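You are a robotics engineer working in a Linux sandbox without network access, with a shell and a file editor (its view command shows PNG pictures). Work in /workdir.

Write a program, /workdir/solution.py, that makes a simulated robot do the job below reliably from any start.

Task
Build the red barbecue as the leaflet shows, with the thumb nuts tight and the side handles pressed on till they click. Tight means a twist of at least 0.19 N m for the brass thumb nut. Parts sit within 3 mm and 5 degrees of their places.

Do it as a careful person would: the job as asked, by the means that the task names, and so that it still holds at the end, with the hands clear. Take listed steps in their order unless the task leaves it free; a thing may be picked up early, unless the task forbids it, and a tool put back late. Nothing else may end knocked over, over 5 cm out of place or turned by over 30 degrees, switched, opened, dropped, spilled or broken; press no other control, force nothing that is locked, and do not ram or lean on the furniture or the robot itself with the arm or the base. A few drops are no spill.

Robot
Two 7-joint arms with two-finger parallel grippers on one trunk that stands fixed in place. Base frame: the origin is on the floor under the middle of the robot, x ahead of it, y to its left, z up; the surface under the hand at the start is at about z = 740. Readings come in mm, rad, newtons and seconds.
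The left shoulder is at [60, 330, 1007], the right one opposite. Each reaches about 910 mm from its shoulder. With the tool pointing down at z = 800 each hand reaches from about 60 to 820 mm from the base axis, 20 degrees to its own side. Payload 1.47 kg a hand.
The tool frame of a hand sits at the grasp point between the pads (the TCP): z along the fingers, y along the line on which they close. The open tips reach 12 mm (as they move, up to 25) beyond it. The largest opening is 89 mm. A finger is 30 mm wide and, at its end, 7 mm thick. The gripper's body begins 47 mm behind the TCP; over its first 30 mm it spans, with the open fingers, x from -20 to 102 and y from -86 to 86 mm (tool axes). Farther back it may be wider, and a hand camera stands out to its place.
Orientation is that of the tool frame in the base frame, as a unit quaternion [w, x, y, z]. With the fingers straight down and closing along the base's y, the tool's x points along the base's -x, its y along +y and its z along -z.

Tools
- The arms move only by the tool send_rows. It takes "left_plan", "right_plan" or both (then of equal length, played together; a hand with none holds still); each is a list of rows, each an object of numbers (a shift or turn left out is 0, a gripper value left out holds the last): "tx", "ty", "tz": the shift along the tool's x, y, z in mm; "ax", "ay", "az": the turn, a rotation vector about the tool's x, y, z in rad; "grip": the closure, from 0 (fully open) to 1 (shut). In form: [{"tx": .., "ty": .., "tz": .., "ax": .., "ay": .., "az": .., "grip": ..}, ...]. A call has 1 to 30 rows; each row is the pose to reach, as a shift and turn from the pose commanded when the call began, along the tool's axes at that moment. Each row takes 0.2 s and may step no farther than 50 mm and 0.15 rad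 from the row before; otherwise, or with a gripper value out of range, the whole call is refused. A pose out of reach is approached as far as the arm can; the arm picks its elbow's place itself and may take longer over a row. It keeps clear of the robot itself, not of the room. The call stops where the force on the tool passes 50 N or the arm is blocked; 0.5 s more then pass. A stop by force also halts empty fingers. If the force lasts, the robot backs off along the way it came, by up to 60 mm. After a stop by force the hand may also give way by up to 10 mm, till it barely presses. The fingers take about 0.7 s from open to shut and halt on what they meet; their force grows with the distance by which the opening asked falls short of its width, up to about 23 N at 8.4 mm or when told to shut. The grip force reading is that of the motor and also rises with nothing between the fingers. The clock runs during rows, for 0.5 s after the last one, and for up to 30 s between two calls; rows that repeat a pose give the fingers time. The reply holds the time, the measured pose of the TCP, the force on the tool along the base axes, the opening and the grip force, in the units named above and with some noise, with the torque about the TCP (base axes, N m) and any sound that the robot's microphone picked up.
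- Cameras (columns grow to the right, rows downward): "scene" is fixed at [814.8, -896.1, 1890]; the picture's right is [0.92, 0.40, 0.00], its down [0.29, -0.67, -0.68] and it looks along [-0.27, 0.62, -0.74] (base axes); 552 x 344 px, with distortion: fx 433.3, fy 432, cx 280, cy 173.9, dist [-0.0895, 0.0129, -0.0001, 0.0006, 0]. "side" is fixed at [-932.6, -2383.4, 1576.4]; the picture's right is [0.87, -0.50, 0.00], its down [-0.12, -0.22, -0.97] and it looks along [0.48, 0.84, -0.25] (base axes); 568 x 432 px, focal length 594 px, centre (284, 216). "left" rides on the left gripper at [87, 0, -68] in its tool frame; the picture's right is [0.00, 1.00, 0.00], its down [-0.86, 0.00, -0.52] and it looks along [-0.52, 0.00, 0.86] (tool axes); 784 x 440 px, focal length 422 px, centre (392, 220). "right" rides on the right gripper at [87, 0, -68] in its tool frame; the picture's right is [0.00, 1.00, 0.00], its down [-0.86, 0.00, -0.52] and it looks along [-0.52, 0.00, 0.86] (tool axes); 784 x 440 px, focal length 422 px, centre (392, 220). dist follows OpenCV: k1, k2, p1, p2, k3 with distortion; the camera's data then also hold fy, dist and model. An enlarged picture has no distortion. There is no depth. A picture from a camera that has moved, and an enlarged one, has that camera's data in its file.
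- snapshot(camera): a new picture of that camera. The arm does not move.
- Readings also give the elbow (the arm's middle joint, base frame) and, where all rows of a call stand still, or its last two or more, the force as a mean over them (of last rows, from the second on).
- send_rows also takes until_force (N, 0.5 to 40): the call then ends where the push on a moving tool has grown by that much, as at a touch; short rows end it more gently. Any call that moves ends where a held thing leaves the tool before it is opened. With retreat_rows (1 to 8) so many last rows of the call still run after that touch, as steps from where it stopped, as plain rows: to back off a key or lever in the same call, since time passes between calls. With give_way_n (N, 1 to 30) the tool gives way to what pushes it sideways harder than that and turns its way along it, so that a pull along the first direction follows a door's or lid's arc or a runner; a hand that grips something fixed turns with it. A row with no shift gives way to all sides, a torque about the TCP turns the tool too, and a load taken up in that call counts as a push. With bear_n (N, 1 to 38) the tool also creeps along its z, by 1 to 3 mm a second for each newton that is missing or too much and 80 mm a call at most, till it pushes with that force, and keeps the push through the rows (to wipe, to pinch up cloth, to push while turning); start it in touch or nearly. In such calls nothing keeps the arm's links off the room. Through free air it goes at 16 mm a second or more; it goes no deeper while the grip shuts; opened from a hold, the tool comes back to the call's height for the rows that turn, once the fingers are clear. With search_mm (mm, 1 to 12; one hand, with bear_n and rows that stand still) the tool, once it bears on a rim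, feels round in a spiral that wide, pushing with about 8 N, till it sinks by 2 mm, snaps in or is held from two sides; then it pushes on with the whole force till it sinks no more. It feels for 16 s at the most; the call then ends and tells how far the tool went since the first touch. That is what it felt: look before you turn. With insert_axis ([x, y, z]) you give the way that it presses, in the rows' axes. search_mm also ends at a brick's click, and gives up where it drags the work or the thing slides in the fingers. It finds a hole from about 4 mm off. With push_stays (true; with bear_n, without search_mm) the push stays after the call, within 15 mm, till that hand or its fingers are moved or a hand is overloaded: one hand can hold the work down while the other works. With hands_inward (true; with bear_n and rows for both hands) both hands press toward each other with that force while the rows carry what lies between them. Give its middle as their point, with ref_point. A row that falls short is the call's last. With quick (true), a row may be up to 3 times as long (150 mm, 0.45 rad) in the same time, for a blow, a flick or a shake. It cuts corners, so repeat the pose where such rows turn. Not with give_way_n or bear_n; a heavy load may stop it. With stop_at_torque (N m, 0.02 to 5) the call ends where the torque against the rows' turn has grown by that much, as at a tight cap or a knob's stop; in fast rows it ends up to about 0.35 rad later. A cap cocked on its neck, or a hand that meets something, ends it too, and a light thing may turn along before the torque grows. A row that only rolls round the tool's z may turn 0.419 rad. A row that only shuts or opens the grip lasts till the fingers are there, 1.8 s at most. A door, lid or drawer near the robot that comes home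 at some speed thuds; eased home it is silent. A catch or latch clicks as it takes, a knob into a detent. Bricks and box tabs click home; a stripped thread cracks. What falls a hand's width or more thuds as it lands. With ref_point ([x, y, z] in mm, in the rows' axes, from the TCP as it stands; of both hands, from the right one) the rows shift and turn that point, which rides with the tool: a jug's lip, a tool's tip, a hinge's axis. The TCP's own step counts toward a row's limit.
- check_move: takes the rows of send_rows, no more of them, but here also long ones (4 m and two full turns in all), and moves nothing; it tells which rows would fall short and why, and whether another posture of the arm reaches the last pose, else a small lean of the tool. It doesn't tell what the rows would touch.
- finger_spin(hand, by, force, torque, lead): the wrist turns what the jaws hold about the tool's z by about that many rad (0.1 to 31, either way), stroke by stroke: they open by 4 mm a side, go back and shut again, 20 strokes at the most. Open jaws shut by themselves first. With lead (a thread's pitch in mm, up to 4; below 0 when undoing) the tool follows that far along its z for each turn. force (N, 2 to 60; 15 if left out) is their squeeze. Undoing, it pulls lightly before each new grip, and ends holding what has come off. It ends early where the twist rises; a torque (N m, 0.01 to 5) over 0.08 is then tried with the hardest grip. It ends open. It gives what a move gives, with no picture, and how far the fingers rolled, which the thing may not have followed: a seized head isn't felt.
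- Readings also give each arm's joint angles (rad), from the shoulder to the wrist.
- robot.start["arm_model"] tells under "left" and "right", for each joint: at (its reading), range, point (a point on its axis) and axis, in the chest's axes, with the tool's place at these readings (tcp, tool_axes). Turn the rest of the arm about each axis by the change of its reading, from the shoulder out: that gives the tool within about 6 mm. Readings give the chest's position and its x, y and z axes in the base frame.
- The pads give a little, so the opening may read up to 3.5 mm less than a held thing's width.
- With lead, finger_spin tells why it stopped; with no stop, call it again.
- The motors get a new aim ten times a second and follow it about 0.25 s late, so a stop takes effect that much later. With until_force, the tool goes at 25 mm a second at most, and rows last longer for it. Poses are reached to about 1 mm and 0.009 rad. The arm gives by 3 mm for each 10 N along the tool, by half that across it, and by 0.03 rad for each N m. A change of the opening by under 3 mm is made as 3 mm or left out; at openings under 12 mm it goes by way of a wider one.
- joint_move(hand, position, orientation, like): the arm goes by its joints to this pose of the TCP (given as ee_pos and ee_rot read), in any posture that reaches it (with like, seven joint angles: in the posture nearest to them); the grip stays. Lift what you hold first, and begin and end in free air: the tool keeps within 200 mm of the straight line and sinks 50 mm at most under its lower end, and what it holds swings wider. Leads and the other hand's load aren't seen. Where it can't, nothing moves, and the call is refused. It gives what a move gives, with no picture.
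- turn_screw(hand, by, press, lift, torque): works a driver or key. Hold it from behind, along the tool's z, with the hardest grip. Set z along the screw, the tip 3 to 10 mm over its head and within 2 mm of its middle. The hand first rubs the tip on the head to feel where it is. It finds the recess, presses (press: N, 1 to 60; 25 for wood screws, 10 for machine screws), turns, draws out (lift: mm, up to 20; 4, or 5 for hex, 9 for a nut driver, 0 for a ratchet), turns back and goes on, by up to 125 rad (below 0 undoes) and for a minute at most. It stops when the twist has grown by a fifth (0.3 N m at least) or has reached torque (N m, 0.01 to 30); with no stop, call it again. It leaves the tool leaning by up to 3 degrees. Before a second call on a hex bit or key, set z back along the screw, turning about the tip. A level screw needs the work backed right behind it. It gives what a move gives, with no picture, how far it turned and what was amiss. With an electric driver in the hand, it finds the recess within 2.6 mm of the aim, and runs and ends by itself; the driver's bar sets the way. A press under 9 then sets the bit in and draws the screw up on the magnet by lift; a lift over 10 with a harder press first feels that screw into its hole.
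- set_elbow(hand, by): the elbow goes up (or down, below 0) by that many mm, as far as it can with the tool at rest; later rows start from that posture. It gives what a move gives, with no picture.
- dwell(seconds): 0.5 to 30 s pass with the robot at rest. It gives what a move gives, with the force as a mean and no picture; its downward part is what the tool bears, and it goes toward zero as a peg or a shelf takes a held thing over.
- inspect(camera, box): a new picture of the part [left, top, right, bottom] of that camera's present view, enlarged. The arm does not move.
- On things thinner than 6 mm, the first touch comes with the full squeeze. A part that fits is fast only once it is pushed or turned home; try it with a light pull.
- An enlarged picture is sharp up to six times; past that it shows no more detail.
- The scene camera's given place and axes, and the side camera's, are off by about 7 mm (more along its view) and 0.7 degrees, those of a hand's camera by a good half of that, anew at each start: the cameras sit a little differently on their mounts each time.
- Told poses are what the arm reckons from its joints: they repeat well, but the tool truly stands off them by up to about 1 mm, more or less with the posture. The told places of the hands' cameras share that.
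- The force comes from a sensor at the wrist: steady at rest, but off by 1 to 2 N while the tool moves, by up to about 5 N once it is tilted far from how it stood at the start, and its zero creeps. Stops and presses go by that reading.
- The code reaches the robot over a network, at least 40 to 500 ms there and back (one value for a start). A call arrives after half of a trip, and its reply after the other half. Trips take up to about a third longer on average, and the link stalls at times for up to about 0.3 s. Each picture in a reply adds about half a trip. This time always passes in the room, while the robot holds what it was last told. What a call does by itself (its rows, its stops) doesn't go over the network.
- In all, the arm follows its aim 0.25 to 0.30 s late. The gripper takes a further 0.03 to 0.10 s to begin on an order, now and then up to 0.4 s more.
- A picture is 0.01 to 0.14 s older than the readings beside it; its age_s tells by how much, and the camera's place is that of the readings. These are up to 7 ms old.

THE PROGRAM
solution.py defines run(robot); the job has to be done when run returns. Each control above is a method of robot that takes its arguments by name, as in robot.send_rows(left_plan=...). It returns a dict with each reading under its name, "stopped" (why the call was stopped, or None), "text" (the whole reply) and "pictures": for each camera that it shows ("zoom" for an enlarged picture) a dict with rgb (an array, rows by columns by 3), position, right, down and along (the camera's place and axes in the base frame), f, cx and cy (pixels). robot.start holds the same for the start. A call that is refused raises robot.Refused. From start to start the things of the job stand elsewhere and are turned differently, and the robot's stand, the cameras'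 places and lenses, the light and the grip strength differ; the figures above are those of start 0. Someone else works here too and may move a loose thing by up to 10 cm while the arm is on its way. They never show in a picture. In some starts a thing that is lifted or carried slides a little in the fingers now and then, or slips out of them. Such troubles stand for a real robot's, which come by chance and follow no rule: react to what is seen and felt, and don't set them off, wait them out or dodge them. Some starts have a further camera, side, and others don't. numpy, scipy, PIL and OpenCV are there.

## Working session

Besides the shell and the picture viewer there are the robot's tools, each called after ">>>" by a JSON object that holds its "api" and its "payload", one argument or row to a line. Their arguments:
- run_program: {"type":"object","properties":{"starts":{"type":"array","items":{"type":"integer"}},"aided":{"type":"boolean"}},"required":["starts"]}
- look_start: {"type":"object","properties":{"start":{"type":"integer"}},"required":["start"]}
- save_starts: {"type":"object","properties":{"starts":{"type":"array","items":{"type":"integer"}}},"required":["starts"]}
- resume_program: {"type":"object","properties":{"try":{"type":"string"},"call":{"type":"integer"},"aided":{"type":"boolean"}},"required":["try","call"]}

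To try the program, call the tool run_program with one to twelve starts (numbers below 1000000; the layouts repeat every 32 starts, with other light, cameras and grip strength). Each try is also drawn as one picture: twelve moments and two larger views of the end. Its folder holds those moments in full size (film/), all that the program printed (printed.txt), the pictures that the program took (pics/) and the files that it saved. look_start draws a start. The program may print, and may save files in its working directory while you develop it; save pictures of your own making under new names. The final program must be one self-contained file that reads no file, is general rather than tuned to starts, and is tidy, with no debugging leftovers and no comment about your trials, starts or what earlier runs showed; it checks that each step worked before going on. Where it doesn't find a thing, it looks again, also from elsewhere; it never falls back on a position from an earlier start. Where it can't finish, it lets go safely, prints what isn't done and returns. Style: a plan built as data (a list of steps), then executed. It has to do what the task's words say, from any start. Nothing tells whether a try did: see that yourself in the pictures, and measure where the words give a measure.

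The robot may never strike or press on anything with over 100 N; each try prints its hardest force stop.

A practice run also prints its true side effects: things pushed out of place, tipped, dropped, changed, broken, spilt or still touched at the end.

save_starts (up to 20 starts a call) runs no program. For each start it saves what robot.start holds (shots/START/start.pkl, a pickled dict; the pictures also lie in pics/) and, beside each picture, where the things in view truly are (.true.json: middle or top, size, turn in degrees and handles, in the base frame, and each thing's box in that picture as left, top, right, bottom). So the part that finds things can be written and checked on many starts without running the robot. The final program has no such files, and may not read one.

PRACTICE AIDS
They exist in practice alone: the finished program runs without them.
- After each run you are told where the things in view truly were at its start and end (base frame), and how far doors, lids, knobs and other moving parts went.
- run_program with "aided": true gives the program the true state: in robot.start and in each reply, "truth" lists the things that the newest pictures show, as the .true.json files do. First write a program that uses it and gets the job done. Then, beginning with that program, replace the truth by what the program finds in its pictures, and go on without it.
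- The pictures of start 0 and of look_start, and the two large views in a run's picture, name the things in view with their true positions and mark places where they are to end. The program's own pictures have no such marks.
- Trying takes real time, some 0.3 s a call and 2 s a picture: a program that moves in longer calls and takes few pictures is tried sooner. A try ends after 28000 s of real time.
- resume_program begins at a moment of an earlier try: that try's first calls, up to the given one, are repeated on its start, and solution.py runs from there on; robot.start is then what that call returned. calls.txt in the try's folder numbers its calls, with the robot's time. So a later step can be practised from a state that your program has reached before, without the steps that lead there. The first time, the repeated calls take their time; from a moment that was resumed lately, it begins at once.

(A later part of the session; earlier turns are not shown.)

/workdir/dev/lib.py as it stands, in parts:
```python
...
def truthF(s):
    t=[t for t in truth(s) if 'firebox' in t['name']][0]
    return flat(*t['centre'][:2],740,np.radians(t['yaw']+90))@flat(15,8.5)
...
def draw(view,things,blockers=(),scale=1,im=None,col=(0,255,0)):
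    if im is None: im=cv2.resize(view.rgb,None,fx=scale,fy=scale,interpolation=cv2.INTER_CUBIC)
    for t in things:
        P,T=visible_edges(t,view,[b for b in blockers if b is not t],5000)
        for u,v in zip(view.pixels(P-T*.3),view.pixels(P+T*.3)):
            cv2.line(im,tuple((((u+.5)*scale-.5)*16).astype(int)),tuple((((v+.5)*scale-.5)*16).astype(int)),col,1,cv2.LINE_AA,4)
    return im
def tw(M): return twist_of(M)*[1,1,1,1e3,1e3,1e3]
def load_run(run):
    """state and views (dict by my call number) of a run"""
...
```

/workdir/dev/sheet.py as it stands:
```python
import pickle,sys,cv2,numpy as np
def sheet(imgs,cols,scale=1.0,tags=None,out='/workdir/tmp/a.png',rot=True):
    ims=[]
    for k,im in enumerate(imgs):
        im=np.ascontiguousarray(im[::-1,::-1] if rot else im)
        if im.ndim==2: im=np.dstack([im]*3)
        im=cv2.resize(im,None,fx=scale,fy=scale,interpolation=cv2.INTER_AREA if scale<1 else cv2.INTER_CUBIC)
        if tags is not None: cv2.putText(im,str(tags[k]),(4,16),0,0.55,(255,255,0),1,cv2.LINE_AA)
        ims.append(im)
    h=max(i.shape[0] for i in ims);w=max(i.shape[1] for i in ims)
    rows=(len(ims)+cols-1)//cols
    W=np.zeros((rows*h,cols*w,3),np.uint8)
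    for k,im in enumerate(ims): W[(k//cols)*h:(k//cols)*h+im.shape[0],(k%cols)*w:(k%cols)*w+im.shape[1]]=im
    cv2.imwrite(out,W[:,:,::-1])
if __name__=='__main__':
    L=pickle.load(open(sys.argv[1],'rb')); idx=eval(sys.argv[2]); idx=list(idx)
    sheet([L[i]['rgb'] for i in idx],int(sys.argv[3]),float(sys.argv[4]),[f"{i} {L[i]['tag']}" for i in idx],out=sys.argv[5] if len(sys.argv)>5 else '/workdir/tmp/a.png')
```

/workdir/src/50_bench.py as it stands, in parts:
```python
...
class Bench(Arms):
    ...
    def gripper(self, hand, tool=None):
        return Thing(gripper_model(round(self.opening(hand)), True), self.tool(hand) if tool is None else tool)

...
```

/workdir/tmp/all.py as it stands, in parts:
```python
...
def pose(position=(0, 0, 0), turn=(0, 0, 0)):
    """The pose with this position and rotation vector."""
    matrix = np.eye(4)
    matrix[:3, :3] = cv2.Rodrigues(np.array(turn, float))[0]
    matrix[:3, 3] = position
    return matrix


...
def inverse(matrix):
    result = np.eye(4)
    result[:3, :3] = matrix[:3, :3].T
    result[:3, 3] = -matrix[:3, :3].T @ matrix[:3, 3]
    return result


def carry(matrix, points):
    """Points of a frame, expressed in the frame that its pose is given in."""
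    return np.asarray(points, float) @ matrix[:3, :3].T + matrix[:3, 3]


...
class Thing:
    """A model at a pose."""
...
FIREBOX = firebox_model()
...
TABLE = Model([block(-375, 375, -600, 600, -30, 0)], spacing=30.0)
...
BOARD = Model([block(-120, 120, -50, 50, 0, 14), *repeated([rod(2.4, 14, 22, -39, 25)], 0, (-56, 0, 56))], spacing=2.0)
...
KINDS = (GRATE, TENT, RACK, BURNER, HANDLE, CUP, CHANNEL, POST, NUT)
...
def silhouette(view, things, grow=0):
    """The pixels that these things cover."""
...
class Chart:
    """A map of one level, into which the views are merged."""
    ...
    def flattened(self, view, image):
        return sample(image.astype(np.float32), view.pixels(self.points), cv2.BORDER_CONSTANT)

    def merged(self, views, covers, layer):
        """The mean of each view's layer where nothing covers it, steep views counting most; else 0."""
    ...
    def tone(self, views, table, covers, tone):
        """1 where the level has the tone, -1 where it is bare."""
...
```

>>> {"api": "run_program", "payload": {
  "starts": [96,97,98,101,102,103]
}}

```text
start 96: the program ran to its end; ended at 194 s after 80 calls; force stops 0; side effects: none; picture: runs/014_start96/film.png
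truly, at the start (base frame, mm): red firebox middle [494.0, 204.0, 796.0], turned -90.0 degrees; short burner tube middle [327.0, -67.0, 749.0], turned -91.0 degrees; short heat tent middle [527.0, -207.0, 750.0], turned 0.0 degrees; narrow iron grate middle [358.0, 558.0, 746.0], turned -86.0 degrees; short burner tube middle [329.0, -120.0, 749.0], turned -92.0 degrees; short heat tent middle [618.0, -199.0, 750.0], turned 0.0 degrees; narrow iron grate middle [338.0, 717.0, 746.0], turned -86.0 degrees; short burner tube middle [361.0, -190.0, 749.0], turned 88.0 degrees; short heat tent middle [704.0, -196.0, 750.0], turned -6.0 degrees; narrow iron grate middle [610.0, 660.0, 746.0], turned -3.0 degrees; flame channel middle [278.0, 450.0, 747.0], turned 16.0 degrees; rack post middle [451.0, -258.0, 806.0], turned -91.0 degrees; flame channel middle [285.0, -16.0, 747.0], turned 0.0 degrees; rack post middle [450.0, -308.0, 806.0], turned -91.0 degrees; warming rack middle [293.0, 214.0, 748.0], turned -92.0 degrees; grease cup middle [849.0, -149.0, 761.0], turned -1.0 degrees
truly, at the end (base frame, mm): red firebox middle [494.0, 204.0, 796.0], turned -90.0 degrees; short burner tube middle [327.0, -67.0, 749.0], turned -91.0 degrees; short heat tent middle [527.0, -207.0, 750.0], turned 0.0 degrees; narrow iron grate middle [358.0, 558.0, 746.0], turned -86.0 degrees; short burner tube middle [329.0, -120.0, 749.0], turned -92.0 degrees; short heat tent middle [618.0, -199.0, 750.0], turned 0.0 degrees; narrow iron grate middle [338.0, 717.0, 746.0], turned -86.0 degrees; short burner tube middle [361.0, -190.0, 749.0], turned 88.0 degrees; short heat tent middle [704.0, -196.0, 750.0], turned -6.0 degrees; narrow iron grate middle [610.0, 660.0, 746.0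], turned -3.0 degrees; flame channel middle [278.0, 450.0, 747.0], turned 16.0 degrees; rack post middle [451.0, -258.0, 806.0], turned -91.0 degrees; flame channel middle [285.0, -16.0, 747.0], turned 0.0 degrees; rack post middle [450.0, -308.0, 806.0], turned -91.0 degrees; warming rack middle [293.0, 214.0, 748.0], turned -92.0 degrees; grease cup middle [849.0, -149.0, 761.0], turned -1.0 degrees

start 97: the program ran to its end; ended at 162 s after 83 calls; force stops 0; side effects: none; picture: runs/014_start97/film.png
truly, at the start (base frame, mm): red firebox middle [591.0, -23.0, 796.0], turned -87.0 degrees; short burner tube middle [368.0, -307.0, 749.0], turned -81.0 degrees; short heat tent middle [588.0, -492.0, 750.0], turned -3.0 degrees; narrow iron grate middle [386.0, 309.0, 746.0], turned -94.0 degrees; short burner tube middle [379.0, -375.0, 749.0], turned -85.0 degrees; short heat tent middle [681.0, -478.0, 750.0], turned -3.0 degrees; narrow iron grate middle [424.0, 467.0, 746.0], turned -90.0 degrees; short burner tube middle [365.0, -451.0, 749.0], turned -82.0 degrees; short heat tent middle [844.0, -482.0, 750.0], turned -47.0 degrees; narrow iron grate middle [635.0, 363.0, 746.0], turned -4.0 degrees; flame channel middle [339.0, 200.0, 747.0], turned 2.0 degrees; rack post middle [494.0, -523.0, 806.0], turned -88.0 degrees; flame channel middle [393.0, -104.0, 747.0], turned -110.0 degrees; rack post middle [496.0, -573.0, 806.0], turned -88.0 degrees; warming rack middle [302.0, -40.0, 748.0], turned -90.0 degrees; grease cup middle [754.0, -315.0, 761.0], turned 99.0 degrees
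truly, at the end (base frame, mm): red firebox middle [591.0, -23.0, 796.0], turned -87.0 degrees; short burner tube middle [368.0, -307.0, 749.0], turned -81.0 degrees; short heat tent middle [588.0, -492.0, 750.0], turned -3.0 degrees; narrow iron grate middle [386.0, 309.0, 746.0], turned -94.0 degrees; short burner tube middle [379.0, -375.0, 749.0], turned -85.0 degrees; short heat tent middle [681.0, -478.0, 750.0], turned -3.0 degrees; narrow iron grate middle [424.0, 467.0, 746.0], turned -90.0 degrees; short burner tube middle [365.0, -451.0, 749.0], turned -82.0 degrees; short heat tent middle [844.0, -482.0, 750.0], turned -47.0 degrees; narrow iron grate middle [635.0, 363.0, 746.0], turned -4.0 degrees; flame channel middle [339.0, 200.0, 747.0], turned 2.0 degrees; rack post middle [494.0, -523.0, 806.0], turned -88.0 degrees; flame channel middle [393.0, -104.0, 747.0], turned -110.0 degrees; rack post middle [496.0, -573.0, 806.0], turned -88.0 degrees; warming rack middle [302.0, -40.0, 748.0], turned -90.0 degrees; grease cup middle [754.0, -315.0, 761.0], turned 99.0 degrees

start 98: the program ran to its end; ended at 143 s after 57 calls; force stops 0; side effects: none; picture: runs/014_start98/film.png
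truly, at the start (base frame, mm): red firebox middle [502.0, 134.0, 796.0], turned -93.0 degrees; short burner tube middle [510.0, -145.0, 749.0], turned 87.0 degrees; short heat tent middle [537.0, -311.0, 750.0], turned 3.0 degrees; narrow iron grate middle [359.0, 466.0, 746.0], turned -89.0 degrees; short burner tube middle [377.0, -216.0, 749.0], turned -79.0 degrees; short heat tent middle [671.0, -309.0, 750.0], turned -180.0 degrees; narrow iron grate middle [343.0, 632.0, 746.0], turned -91.0 degrees; short burner tube middle [340.0, -286.0, 749.0], turned -89.0 degrees; short heat tent middle [870.0, -280.0, 750.0], turned 11.0 degrees; narrow iron grate middle [590.0, 560.0, 746.0], turned -4.0 degrees; flame channel middle [277.0, 359.0, 747.0], turned -5.0 degrees; rack post middle [450.0, -346.0, 806.0], turned -91.0 degrees; flame channel middle [229.0, -140.0, 747.0], turned 123.0 degrees; rack post middle [449.0, -396.0, 806.0], turned -91.0 degrees; warming rack middle [274.0, 129.0, 748.0], turned -92.0 degrees; grease cup middle [692.0, -154.0, 761.0], turned -93.0 degrees
truly, at the end (base frame, mm): red firebox middle [502.0, 134.0, 796.0], turned -93.0 degrees; short burner tube middle [510.0, -145.0, 749.0], turned 87.0 degrees; short heat tent middle [537.0, -311.0, 750.0], turned 3.0 degrees; narrow iron grate middle [359.0, 466.0, 746.0], turned -89.0 degrees; short burner tube middle [377.0, -216.0, 749.0], turned -79.0 degrees; short heat tent middle [671.0, -309.0, 750.0], turned -180.0 degrees; narrow iron grate middle [343.0, 632.0, 746.0], turned -91.0 degrees; short burner tube middle [340.0, -286.0, 749.0], turned -89.0 degrees; short heat tent middle [870.0, -280.0, 750.0], turned 11.0 degrees; narrow iron grate middle [590.0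, 560.0, 746.0], turned -4.0 degrees; flame channel middle [277.0, 359.0, 747.0], turned -5.0 degrees; rack post middle [450.0, -346.0, 806.0], turned -91.0 degrees; flame channel middle [229.0, -140.0, 747.0], turned 123.0 degrees; rack post middle [449.0, -396.0, 806.0], turned -91.0 degrees; warming rack middle [274.0, 129.0, 748.0], turned -92.0 degrees; grease cup middle [692.0, -154.0, 761.0], turned -93.0 degrees

start 101: the program ran to its end; ended at 168 s after 82 calls; force stops 0; side effects: none; picture: runs/014_start101/film.png
truly, at the start (base frame, mm): red firebox middle [516.0, 12.0, 796.0], turned -93.0 degrees; short burner tube middle [343.0, -263.0, 749.0], turned -89.0 degrees; short heat tent middle [526.0, -437.0, 750.0], turned -173.0 degrees; narrow iron grate middle [370.0, 350.0, 746.0], turned -94.0 degrees; short burner tube middle [358.0, -321.0, 749.0], turned -88.0 degrees; short heat tent middle [616.0, -397.0, 750.0], turned -1.0 degrees; narrow iron grate middle [352.0, 534.0, 746.0], turned -97.0 degrees; short burner tube middle [364.0, -399.0, 749.0], turned -89.0 degrees; short heat tent middle [795.0, -383.0, 750.0], turned 58.0 degrees; narrow iron grate middle [579.0, 419.0, 746.0], turned 0.0 degrees; flame channel middle [281.0, 261.0, 747.0], turned -3.0 degrees; rack post middle [439.0, -457.0, 806.0], turned -90.0 degrees; flame channel middle [277.0, -215.0, 747.0], turned 1.0 degrees; rack post middle [439.0, -507.0, 806.0], turned -90.0 degrees; warming rack middle [293.0, 26.0, 748.0], turned -84.0 degrees; grease cup middle [724.0, -224.0, 761.0], turned -178.0 degrees
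truly, at the end (base frame, mm): red firebox middle [516.0, 12.0, 796.0], turned -93.0 degrees; short burner tube middle [343.0, -263.0, 749.0], turned -89.0 degrees; short heat tent middle [526.0, -437.0, 750.0], turned -173.0 degrees; narrow iron grate middle [370.0, 350.0, 746.0], turned -94.0 degrees; short burner tube middle [358.0, -321.0, 749.0], turned -88.0 degrees; short heat tent middle [616.0, -397.0, 750.0], turned -1.0 degrees; narrow iron grate middle [352.0, 534.0, 746.0], turned -97.0 degrees; short burner tube middle [364.0, -399.0, 749.0], turned -89.0 degrees; short heat tent middle [795.0, -383.0, 750.0], turned 58.0 degrees; narrow iron grate middle [579.0, 419.0, 746.0], turned 0.0 degrees; flame channel middle [281.0, 261.0, 747.0], turned -3.0 degrees; rack post middle [439.0, -457.0, 806.0], turned -90.0 degrees; flame channel middle [277.0, -215.0, 747.0], turned 1.0 degrees; rack post middle [439.0, -507.0, 806.0], turned -90.0 degrees; warming rack middle [293.0, 26.0, 748.0], turned -84.0 degrees; grease cup middle [724.0, -224.0, 761.0], turned -178.0 degrees

start 102: the program ran to its end; ended at 250 s after 95 calls; force stops 0; side effects: none; picture: runs/014_start102/film.png
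truly, at the start (base frame, mm): red firebox middle [554.0, 75.0, 796.0], turned -91.0 degrees; short burner tube middle [328.0, -214.0, 749.0], turned -88.0 degrees; short heat tent middle [540.0, -390.0, 750.0], turned -1.0 degrees; narrow iron grate middle [337.0, 403.0, 746.0], turned -89.0 degrees; short burner tube middle [321.0, -271.0, 749.0], turned -86.0 degrees; short heat tent middle [615.0, -361.0, 750.0], turned 0.0 degrees; narrow iron grate middle [380.0, 538.0, 746.0], turned -90.0 degrees; short burner tube middle [333.0, -328.0, 749.0], turned -90.0 degrees; short heat tent middle [809.0, -413.0, 750.0], turned 140.0 degrees; narrow iron grate middle [592.0, 473.0, 746.0], turned 7.0 degrees; flame channel middle [291.0, 314.0, 747.0], turned -6.0 degrees; rack post middle [448.0, -396.0, 806.0], turned -87.0 degrees; flame channel middle [280.0, -164.0, 747.0], turned -5.0 degrees; rack post middle [451.0, -446.0, 806.0], turned -87.0 degrees; warming rack middle [282.0, 76.0, 748.0], turned -95.0 degrees; grease cup middle [749.0, -167.0, 761.0], turned -73.0 degrees
truly, at the end (base frame, mm): red firebox middle [554.0, 75.0, 796.0], turned -91.0 degrees; short burner tube middle [328.0, -214.0, 749.0], turned -88.0 degrees; short heat tent middle [540.0, -390.0, 750.0], turned -1.0 degrees; narrow iron grate middle [337.0, 403.0, 746.0], turned -89.0 degrees; short burner tube middle [321.0, -271.0, 749.0], turned -86.0 degrees; short heat tent middle [615.0, -361.0, 750.0], turned 0.0 degrees; narrow iron grate middle [380.0, 538.0, 746.0], turned -90.0 degrees; short burner tube middle [333.0, -328.0, 749.0], turned -90.0 degrees; short heat tent middle [809.0, -413.0, 750.0], turned 140.0 degrees; narrow iron grate middle [592.0, 473.0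, 746.0], turned 7.0 degrees; flame channel middle [291.0, 314.0, 747.0], turned -6.0 degrees; rack post middle [448.0, -396.0, 806.0], turned -87.0 degrees; flame channel middle [280.0, -164.0, 747.0], turned -5.0 degrees; rack post middle [451.0, -446.0, 806.0], turned -87.0 degrees; warming rack middle [282.0, 76.0, 748.0], turned -95.0 degrees; grease cup middle [749.0, -167.0, 761.0], turned -73.0 degrees

start 103: the program ran to its end; ended at 125 s after 56 calls; force stops 0; side effects: none; picture: runs/014_start103/film.png
truly, at the start (base frame, mm): red firebox middle [553.0, 84.0, 796.0], turned -89.0 degrees; short burner tube middle [361.0, -229.0, 749.0], turned -91.0 degrees; short heat tent middle [527.0, -365.0, 750.0], turned 0.0 degrees; narrow iron grate middle [378.0, 399.0, 746.0], turned -95.0 degrees; short burner tube middle [346.0, -281.0, 749.0], turned -90.0 degrees; short heat tent middle [631.0, -497.0, 750.0], turned 0.0 degrees; narrow iron grate middle [353.0, 579.0, 746.0], turned -86.0 degrees; short burner tube middle [328.0, -331.0, 749.0], turned -89.0 degrees; short heat tent middle [808.0, -302.0, 750.0], turned 173.0 degrees; narrow iron grate middle [586.0, 492.0, 746.0], turned 0.0 degrees; flame channel middle [221.0, 336.0, 747.0], turned 87.0 degrees; rack post middle [433.0, -408.0, 806.0], turned -90.0 degrees; flame channel middle [311.0, -163.0, 747.0], turned 5.0 degrees; rack post middle [433.0, -458.0, 806.0], turned -90.0 degrees; warming rack middle [300.0, 76.0, 748.0], turned -86.0 degrees; grease cup middle [677.0, -270.0, 761.0], turned 145.0 degrees
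truly, at the end (base frame, mm): red firebox middle [553.0, 84.0, 796.0], turned -89.0 degrees; short burner tube middle [361.0, -229.0, 749.0], turned -91.0 degrees; short heat tent middle [527.0, -365.0, 750.0], turned 0.0 degrees; narrow iron grate middle [378.0, 399.0, 746.0], turned -95.0 degrees; short burner tube middle [346.0, -281.0, 749.0], turned -90.0 degrees; short heat tent middle [631.0, -497.0, 750.0], turned 0.0 degrees; narrow iron grate middle [353.0, 579.0, 746.0], turned -86.0 degrees; short burner tube middle [328.0, -331.0, 749.0], turned -89.0 degrees; short heat tent middle [808.0, -302.0, 750.0], turned 173.0 degrees; narrow iron grate middle [586.0, 492.0, 746.0], turned 0.0 degrees; flame channel middle [221.0, 336.0, 747.0], turned 87.0 degrees; rack post middle [433.0, -408.0, 806.0], turned -90.0 degrees; flame channel middle [311.0, -163.0, 747.0], turned 5.0 degrees; rack post middle [433.0, -458.0, 806.0], turned -90.0 degrees; warming rack middle [300.0, 76.0, 748.0], turned -86.0 degrees; grease cup middle [677.0, -270.0, 761.0], turned 145.0 degrees
```

```bash
cd /workdir; grep -H -A12 -E "Traceback" runs/014*/dev.txt | tail -30; grep -H RESULT runs/014*/dev.txt
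```

```text
runs/014_start101/dev.txt:[69] RESULT 32 views 174s cpu 40 rate:1 rate:1 rate:1 tent:1 tent:1 tent:1 rack:2 rner:0 rner:1 rner:0 ndle:-1 ndle:-1  cup:1 nnel:1 post:1 post:1  nut:-1  nut:-1  nut:-1 nnel:1 missing []
runs/014_start102/dev.txt:[82] RESULT 38 views 267s cpu 81 rate:5 rate:5 tent:6 tent:7 tent:6 rner:6 rner:2 rner:2 ndle:-1 ndle:-1  cup:7 nnel:2  nut:-1  nut:-1  nut:-1 missing ['grate', 'warming rack', 'flame channel', 'rack post']
runs/014_start103/dev.txt:[42] RESULT 18 views 129s cpu 35 rate:1 rate:1 rate:1 tent:1 tent:1 tent:1 rack:0 rner:0 rner:0 rner:0 ndle:-1 ndle:-1  cup:0 nnel:1 nnel:1 post:1 post:1  nut:-1  nut:-1  nut:-1 missing []
runs/014_start96/dev.txt:[63] RESULT 28 views 184s cpu 47 rate:1 rate:2 tent:1 tent:1 tent:1 rack:1 rner:1 rner:1 rner:1 ndle:-1 ndle:-1  cup:1 nnel:2 nnel:676 post:1 post:0  nut:-1  nut:-1  nut:-1 rate:2 missing []
runs/014_start97/dev.txt:[79] RESULT 38 views 181s cpu 41 rate:1 rate:2 rate:1 tent:1 tent:1 tent:0 rack:2 rner:1 rner:1 ndle:-1 ndle:-1  cup:1 nnel:1 nnel:1 post:1 post:2  nut:-1 rner:1 missing ['thumb nut']
runs/014_start98/dev.txt:[43] RESULT 18 views 134s cpu 33 rate:0 rate:0 rate:1 tent:2 tent:1 tent:1 rack:1 rner:1 rner:1 rner:1 ndle:-1 ndle:-1  cup:3 nnel:1 nnel:2 post:1 post:0  nut:-1  nut:-1  nut:-1 missing []
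```

```bash
cd /workdir && cat > tmp/g.py <<'E'
import sys; sys.path.insert(0,'/workdir/dev')
from lib import *
K={k.name:k for k in KINDS}; ims=[]
for r in sys.argv[1:]:
    S,W=load_run(r); V=[W[n] for n in S['survey'][:18]]; fb=Thing(FIREBOX,S['firebox']); table=Thing(TABLE,S['table'])
    print(r,tw(inverse(truthF(int(r.split('start')[1])))@fb.pose),[tw(m) for m in S['mounts'].values()],tw(table.pose)[[0,1,5]]-tw(fb.pose)[[0,1,5]])
    ch=Chart(752,table.pose[:3,3],(400,680),1.8)
    rgb=ch.merged(V,[],lambda v:ch.flattened(v,v.rgb).transpose(2,0,1)).transpose(1,2,0).astype(np.uint8).copy()
    t=np.dstack([ch.tone(V,table,[fb],t) for t in ('brass','steel','black')])
    for n,T in [p[:2] for p in S['parts']]+[('b',S['board'])]:
        if T is None: continue
        m=K[n].model if n in K else BOARD
        P=(carry(T,m.points[::7])[:,:2]-ch.corner)/ch.cell
        for p in P: cv2.circle(rgb,(int(p[1]),int(p[0])),0,(0,255,0),-1)
    ims+=[rgb,(t*127+128).astype(np.uint8)]
sheet(ims,2,1.0)
E
python3 tmp/g.py 014_start96 014_start97 014_start102
```

```text
014_start96 [-0.94  0.05 -0.17 -0.21  0.07 -6.71] [array([ 2.14,  0.17, -5.25,  0.67,  6.89, 10.69]), array([ 0.96, -0.77,  2.18, -2.75,  2.47,  3.49])] [47.99 10.74  6.71]
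014_start97 [-0.49  1.12 -0.03 -0.01 -0.44 -1.4 ] [array([ 0.23, -0.75,  7.42, -2.75,  0.44, -8.02]), array([ 5.13, -2.42, -6.62, -3.28,  5.1 , -3.66])] [  5.13 -11.87 -50.96]
014_start102 [ 4.2   4.68  0.08 -0.    0.1   7.45] [array([ -2.37,  -3.86,   1.42, -20.4 ,   4.79,  -0.24]), array([-1.73, -4.78,  3.38, -5.47,  6.42, -3.34])] [-30.79 -10.14  10.  ]
```

View /workdir/tmp/a.png

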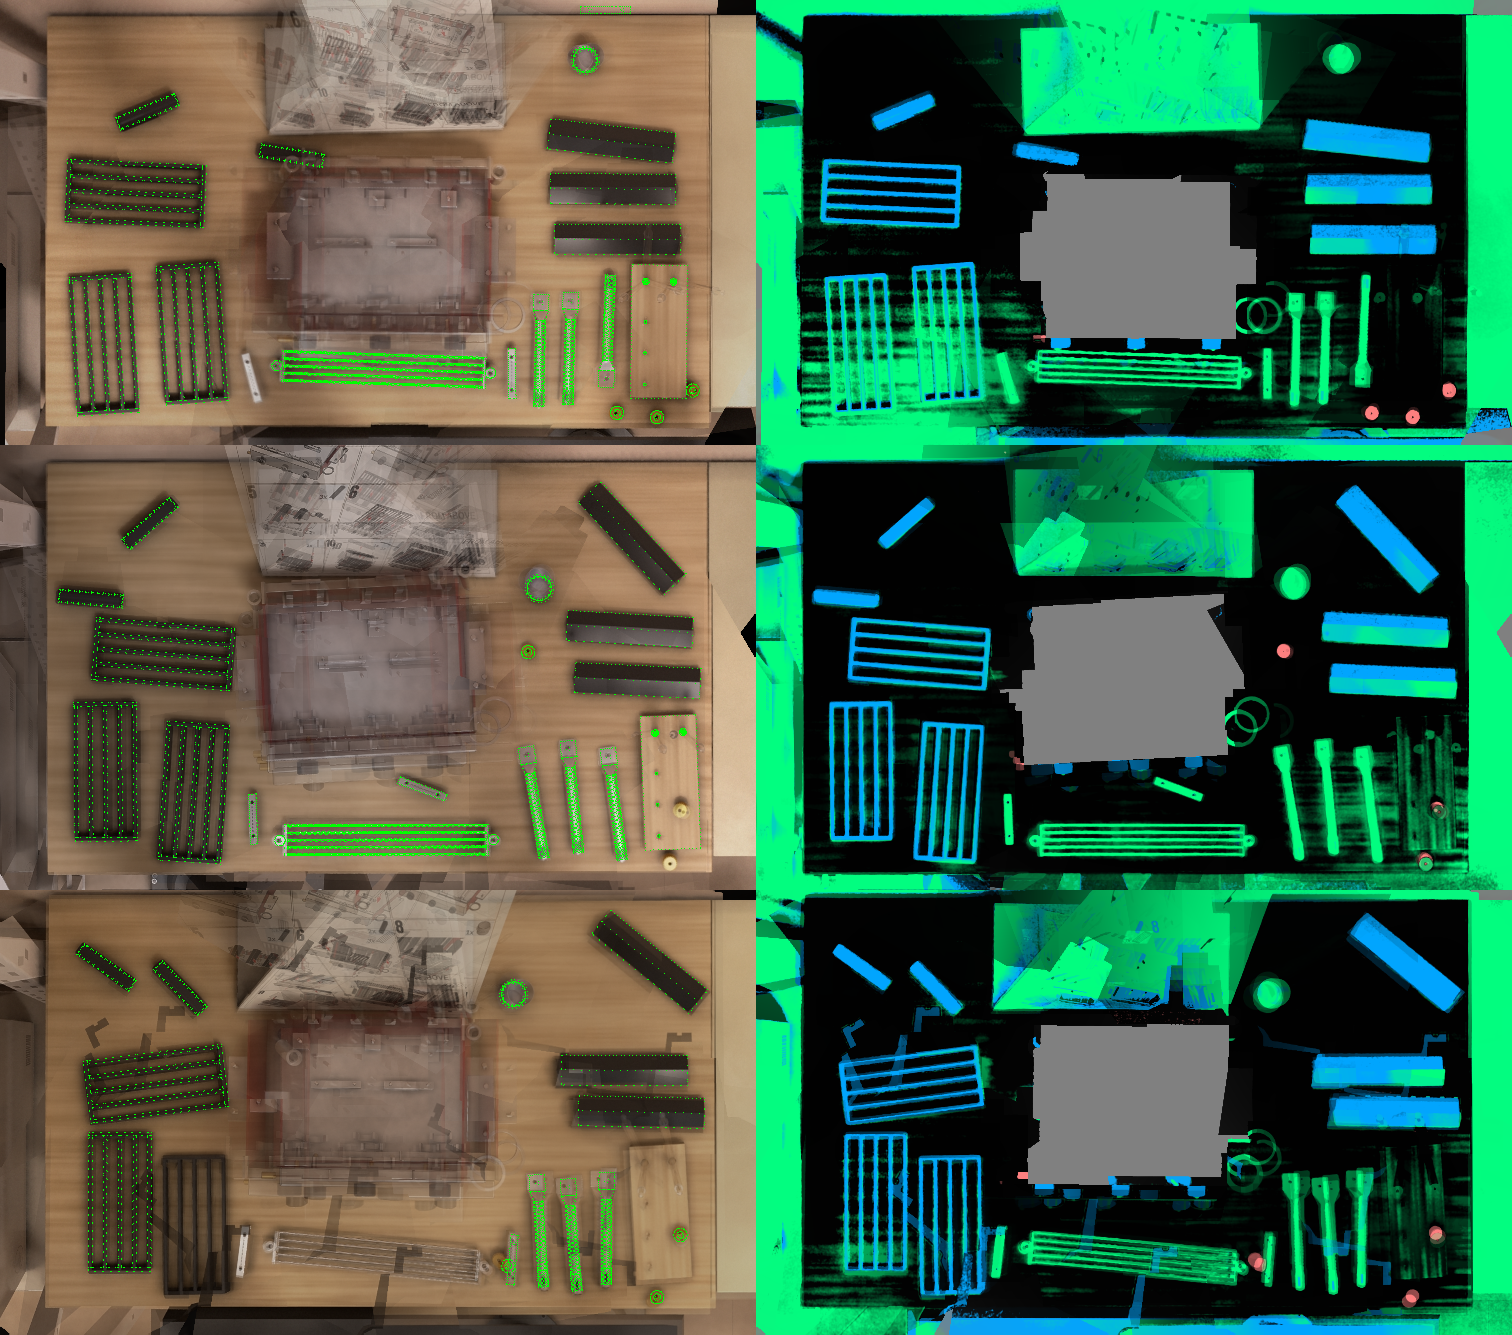

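```bash
cd /workdir && for s in 102 103; do cat runs/014_start$s/pics/000_left.json | tr -d ' \n'; echo; done; ls runs/014_start102/pics | head -20 | tr '\n' ' '; cat runs/014_start102/pics/0{0,1}*_left.json | tr -d ' \n' | cut -c1-900; python3 - <<'E'
import sys; sys.path.insert(0,'/workdir/dev')
from lib import *
S,W=load_run('014_start102'); V=[W[n] for n in S['survey'][:6]]; fb=Thing(FIREBOX,S['firebox'])
ims=[]
for v in V:
    im=draw(v,[fb]); m=silhouette(v,[v.gripper()]); im[m^(cv2.erode(m.astype(np.uint8),None)>0)]=(255,0,255); ims.append(im); print(v.opening,v.focal)
sheet(ims,2,1.0,rot=False)
E
```

```text
{"position":[301.1,44.9,1132.2],"right":[0.0001,1.0,-0.0003],"down":[0.8558,0.0,0.5174],"along":[0.5174,-0.0003,-0.8558],"f":421.9,"cx":392.0,"cy":220.0,"age_s":0.05}
{"position":[348.1,164.8,1102.2],"right":[0.0021,1.0,-0.0004],"down":[0.8559,-0.0016,0.5172],"along":[0.5172,-0.0014,-0.8559],"f":421.9,"cx":392.0,"cy":220.0,"age_s":0.044}
000_left.json 000_left.png 000_right.json 000_right.png 000_scene.json 000_scene.png 000_side.json 000_side.png 007_left.json 007_left.png 009_left.json 009_left.png 012_left.json 012_left.png 016_right.json 016_right.png 018_right.json 018_right.png 021_right.json 021_right.png {"position":[301.1,44.9,1132.2],"right":[0.0001,1.0,-0.0003],"down":[0.8558,0.0,0.5174],"along":[0.5174,-0.0003,-0.8558],"f":421.9,"cx":392.0,"cy":220.0,"age_s":0.05}{"position":[514.6,89.8,1207.3],"right":[-0.0002,-1.0,-0.0007],"down":[-0.9983,0.0001,0.0574],"along":[-0.0574,0.0008,-0.9983],"f":421.9,"cx":392.0,"cy":220.0,"age_s":0.036}{"position":[577.6,425.2,1064.6],"right":[1.0,0.0022,-0.0025],"down":[0.0032,-0.4852,0.8744],"along":[0.0006,-0.8744,-0.4852],"f":421.9,"cx":392.0,"cy":220.0,"age_s":0.054}{"position":[462.0,-146.6,1065.4],"right":[-0.9217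,0.3878,-0.0009],"down":[0.189,0.4512,0.8722],"along":[0.3387,0.8037,-0.4892],"f":421.9,"cx":392.0,"cy":220.0,"age_s":0.044}
0.0 421.9
0.0 421.9
0.0 421.9
0.0 421.9
0.0 421.9
0.0 421.9
```

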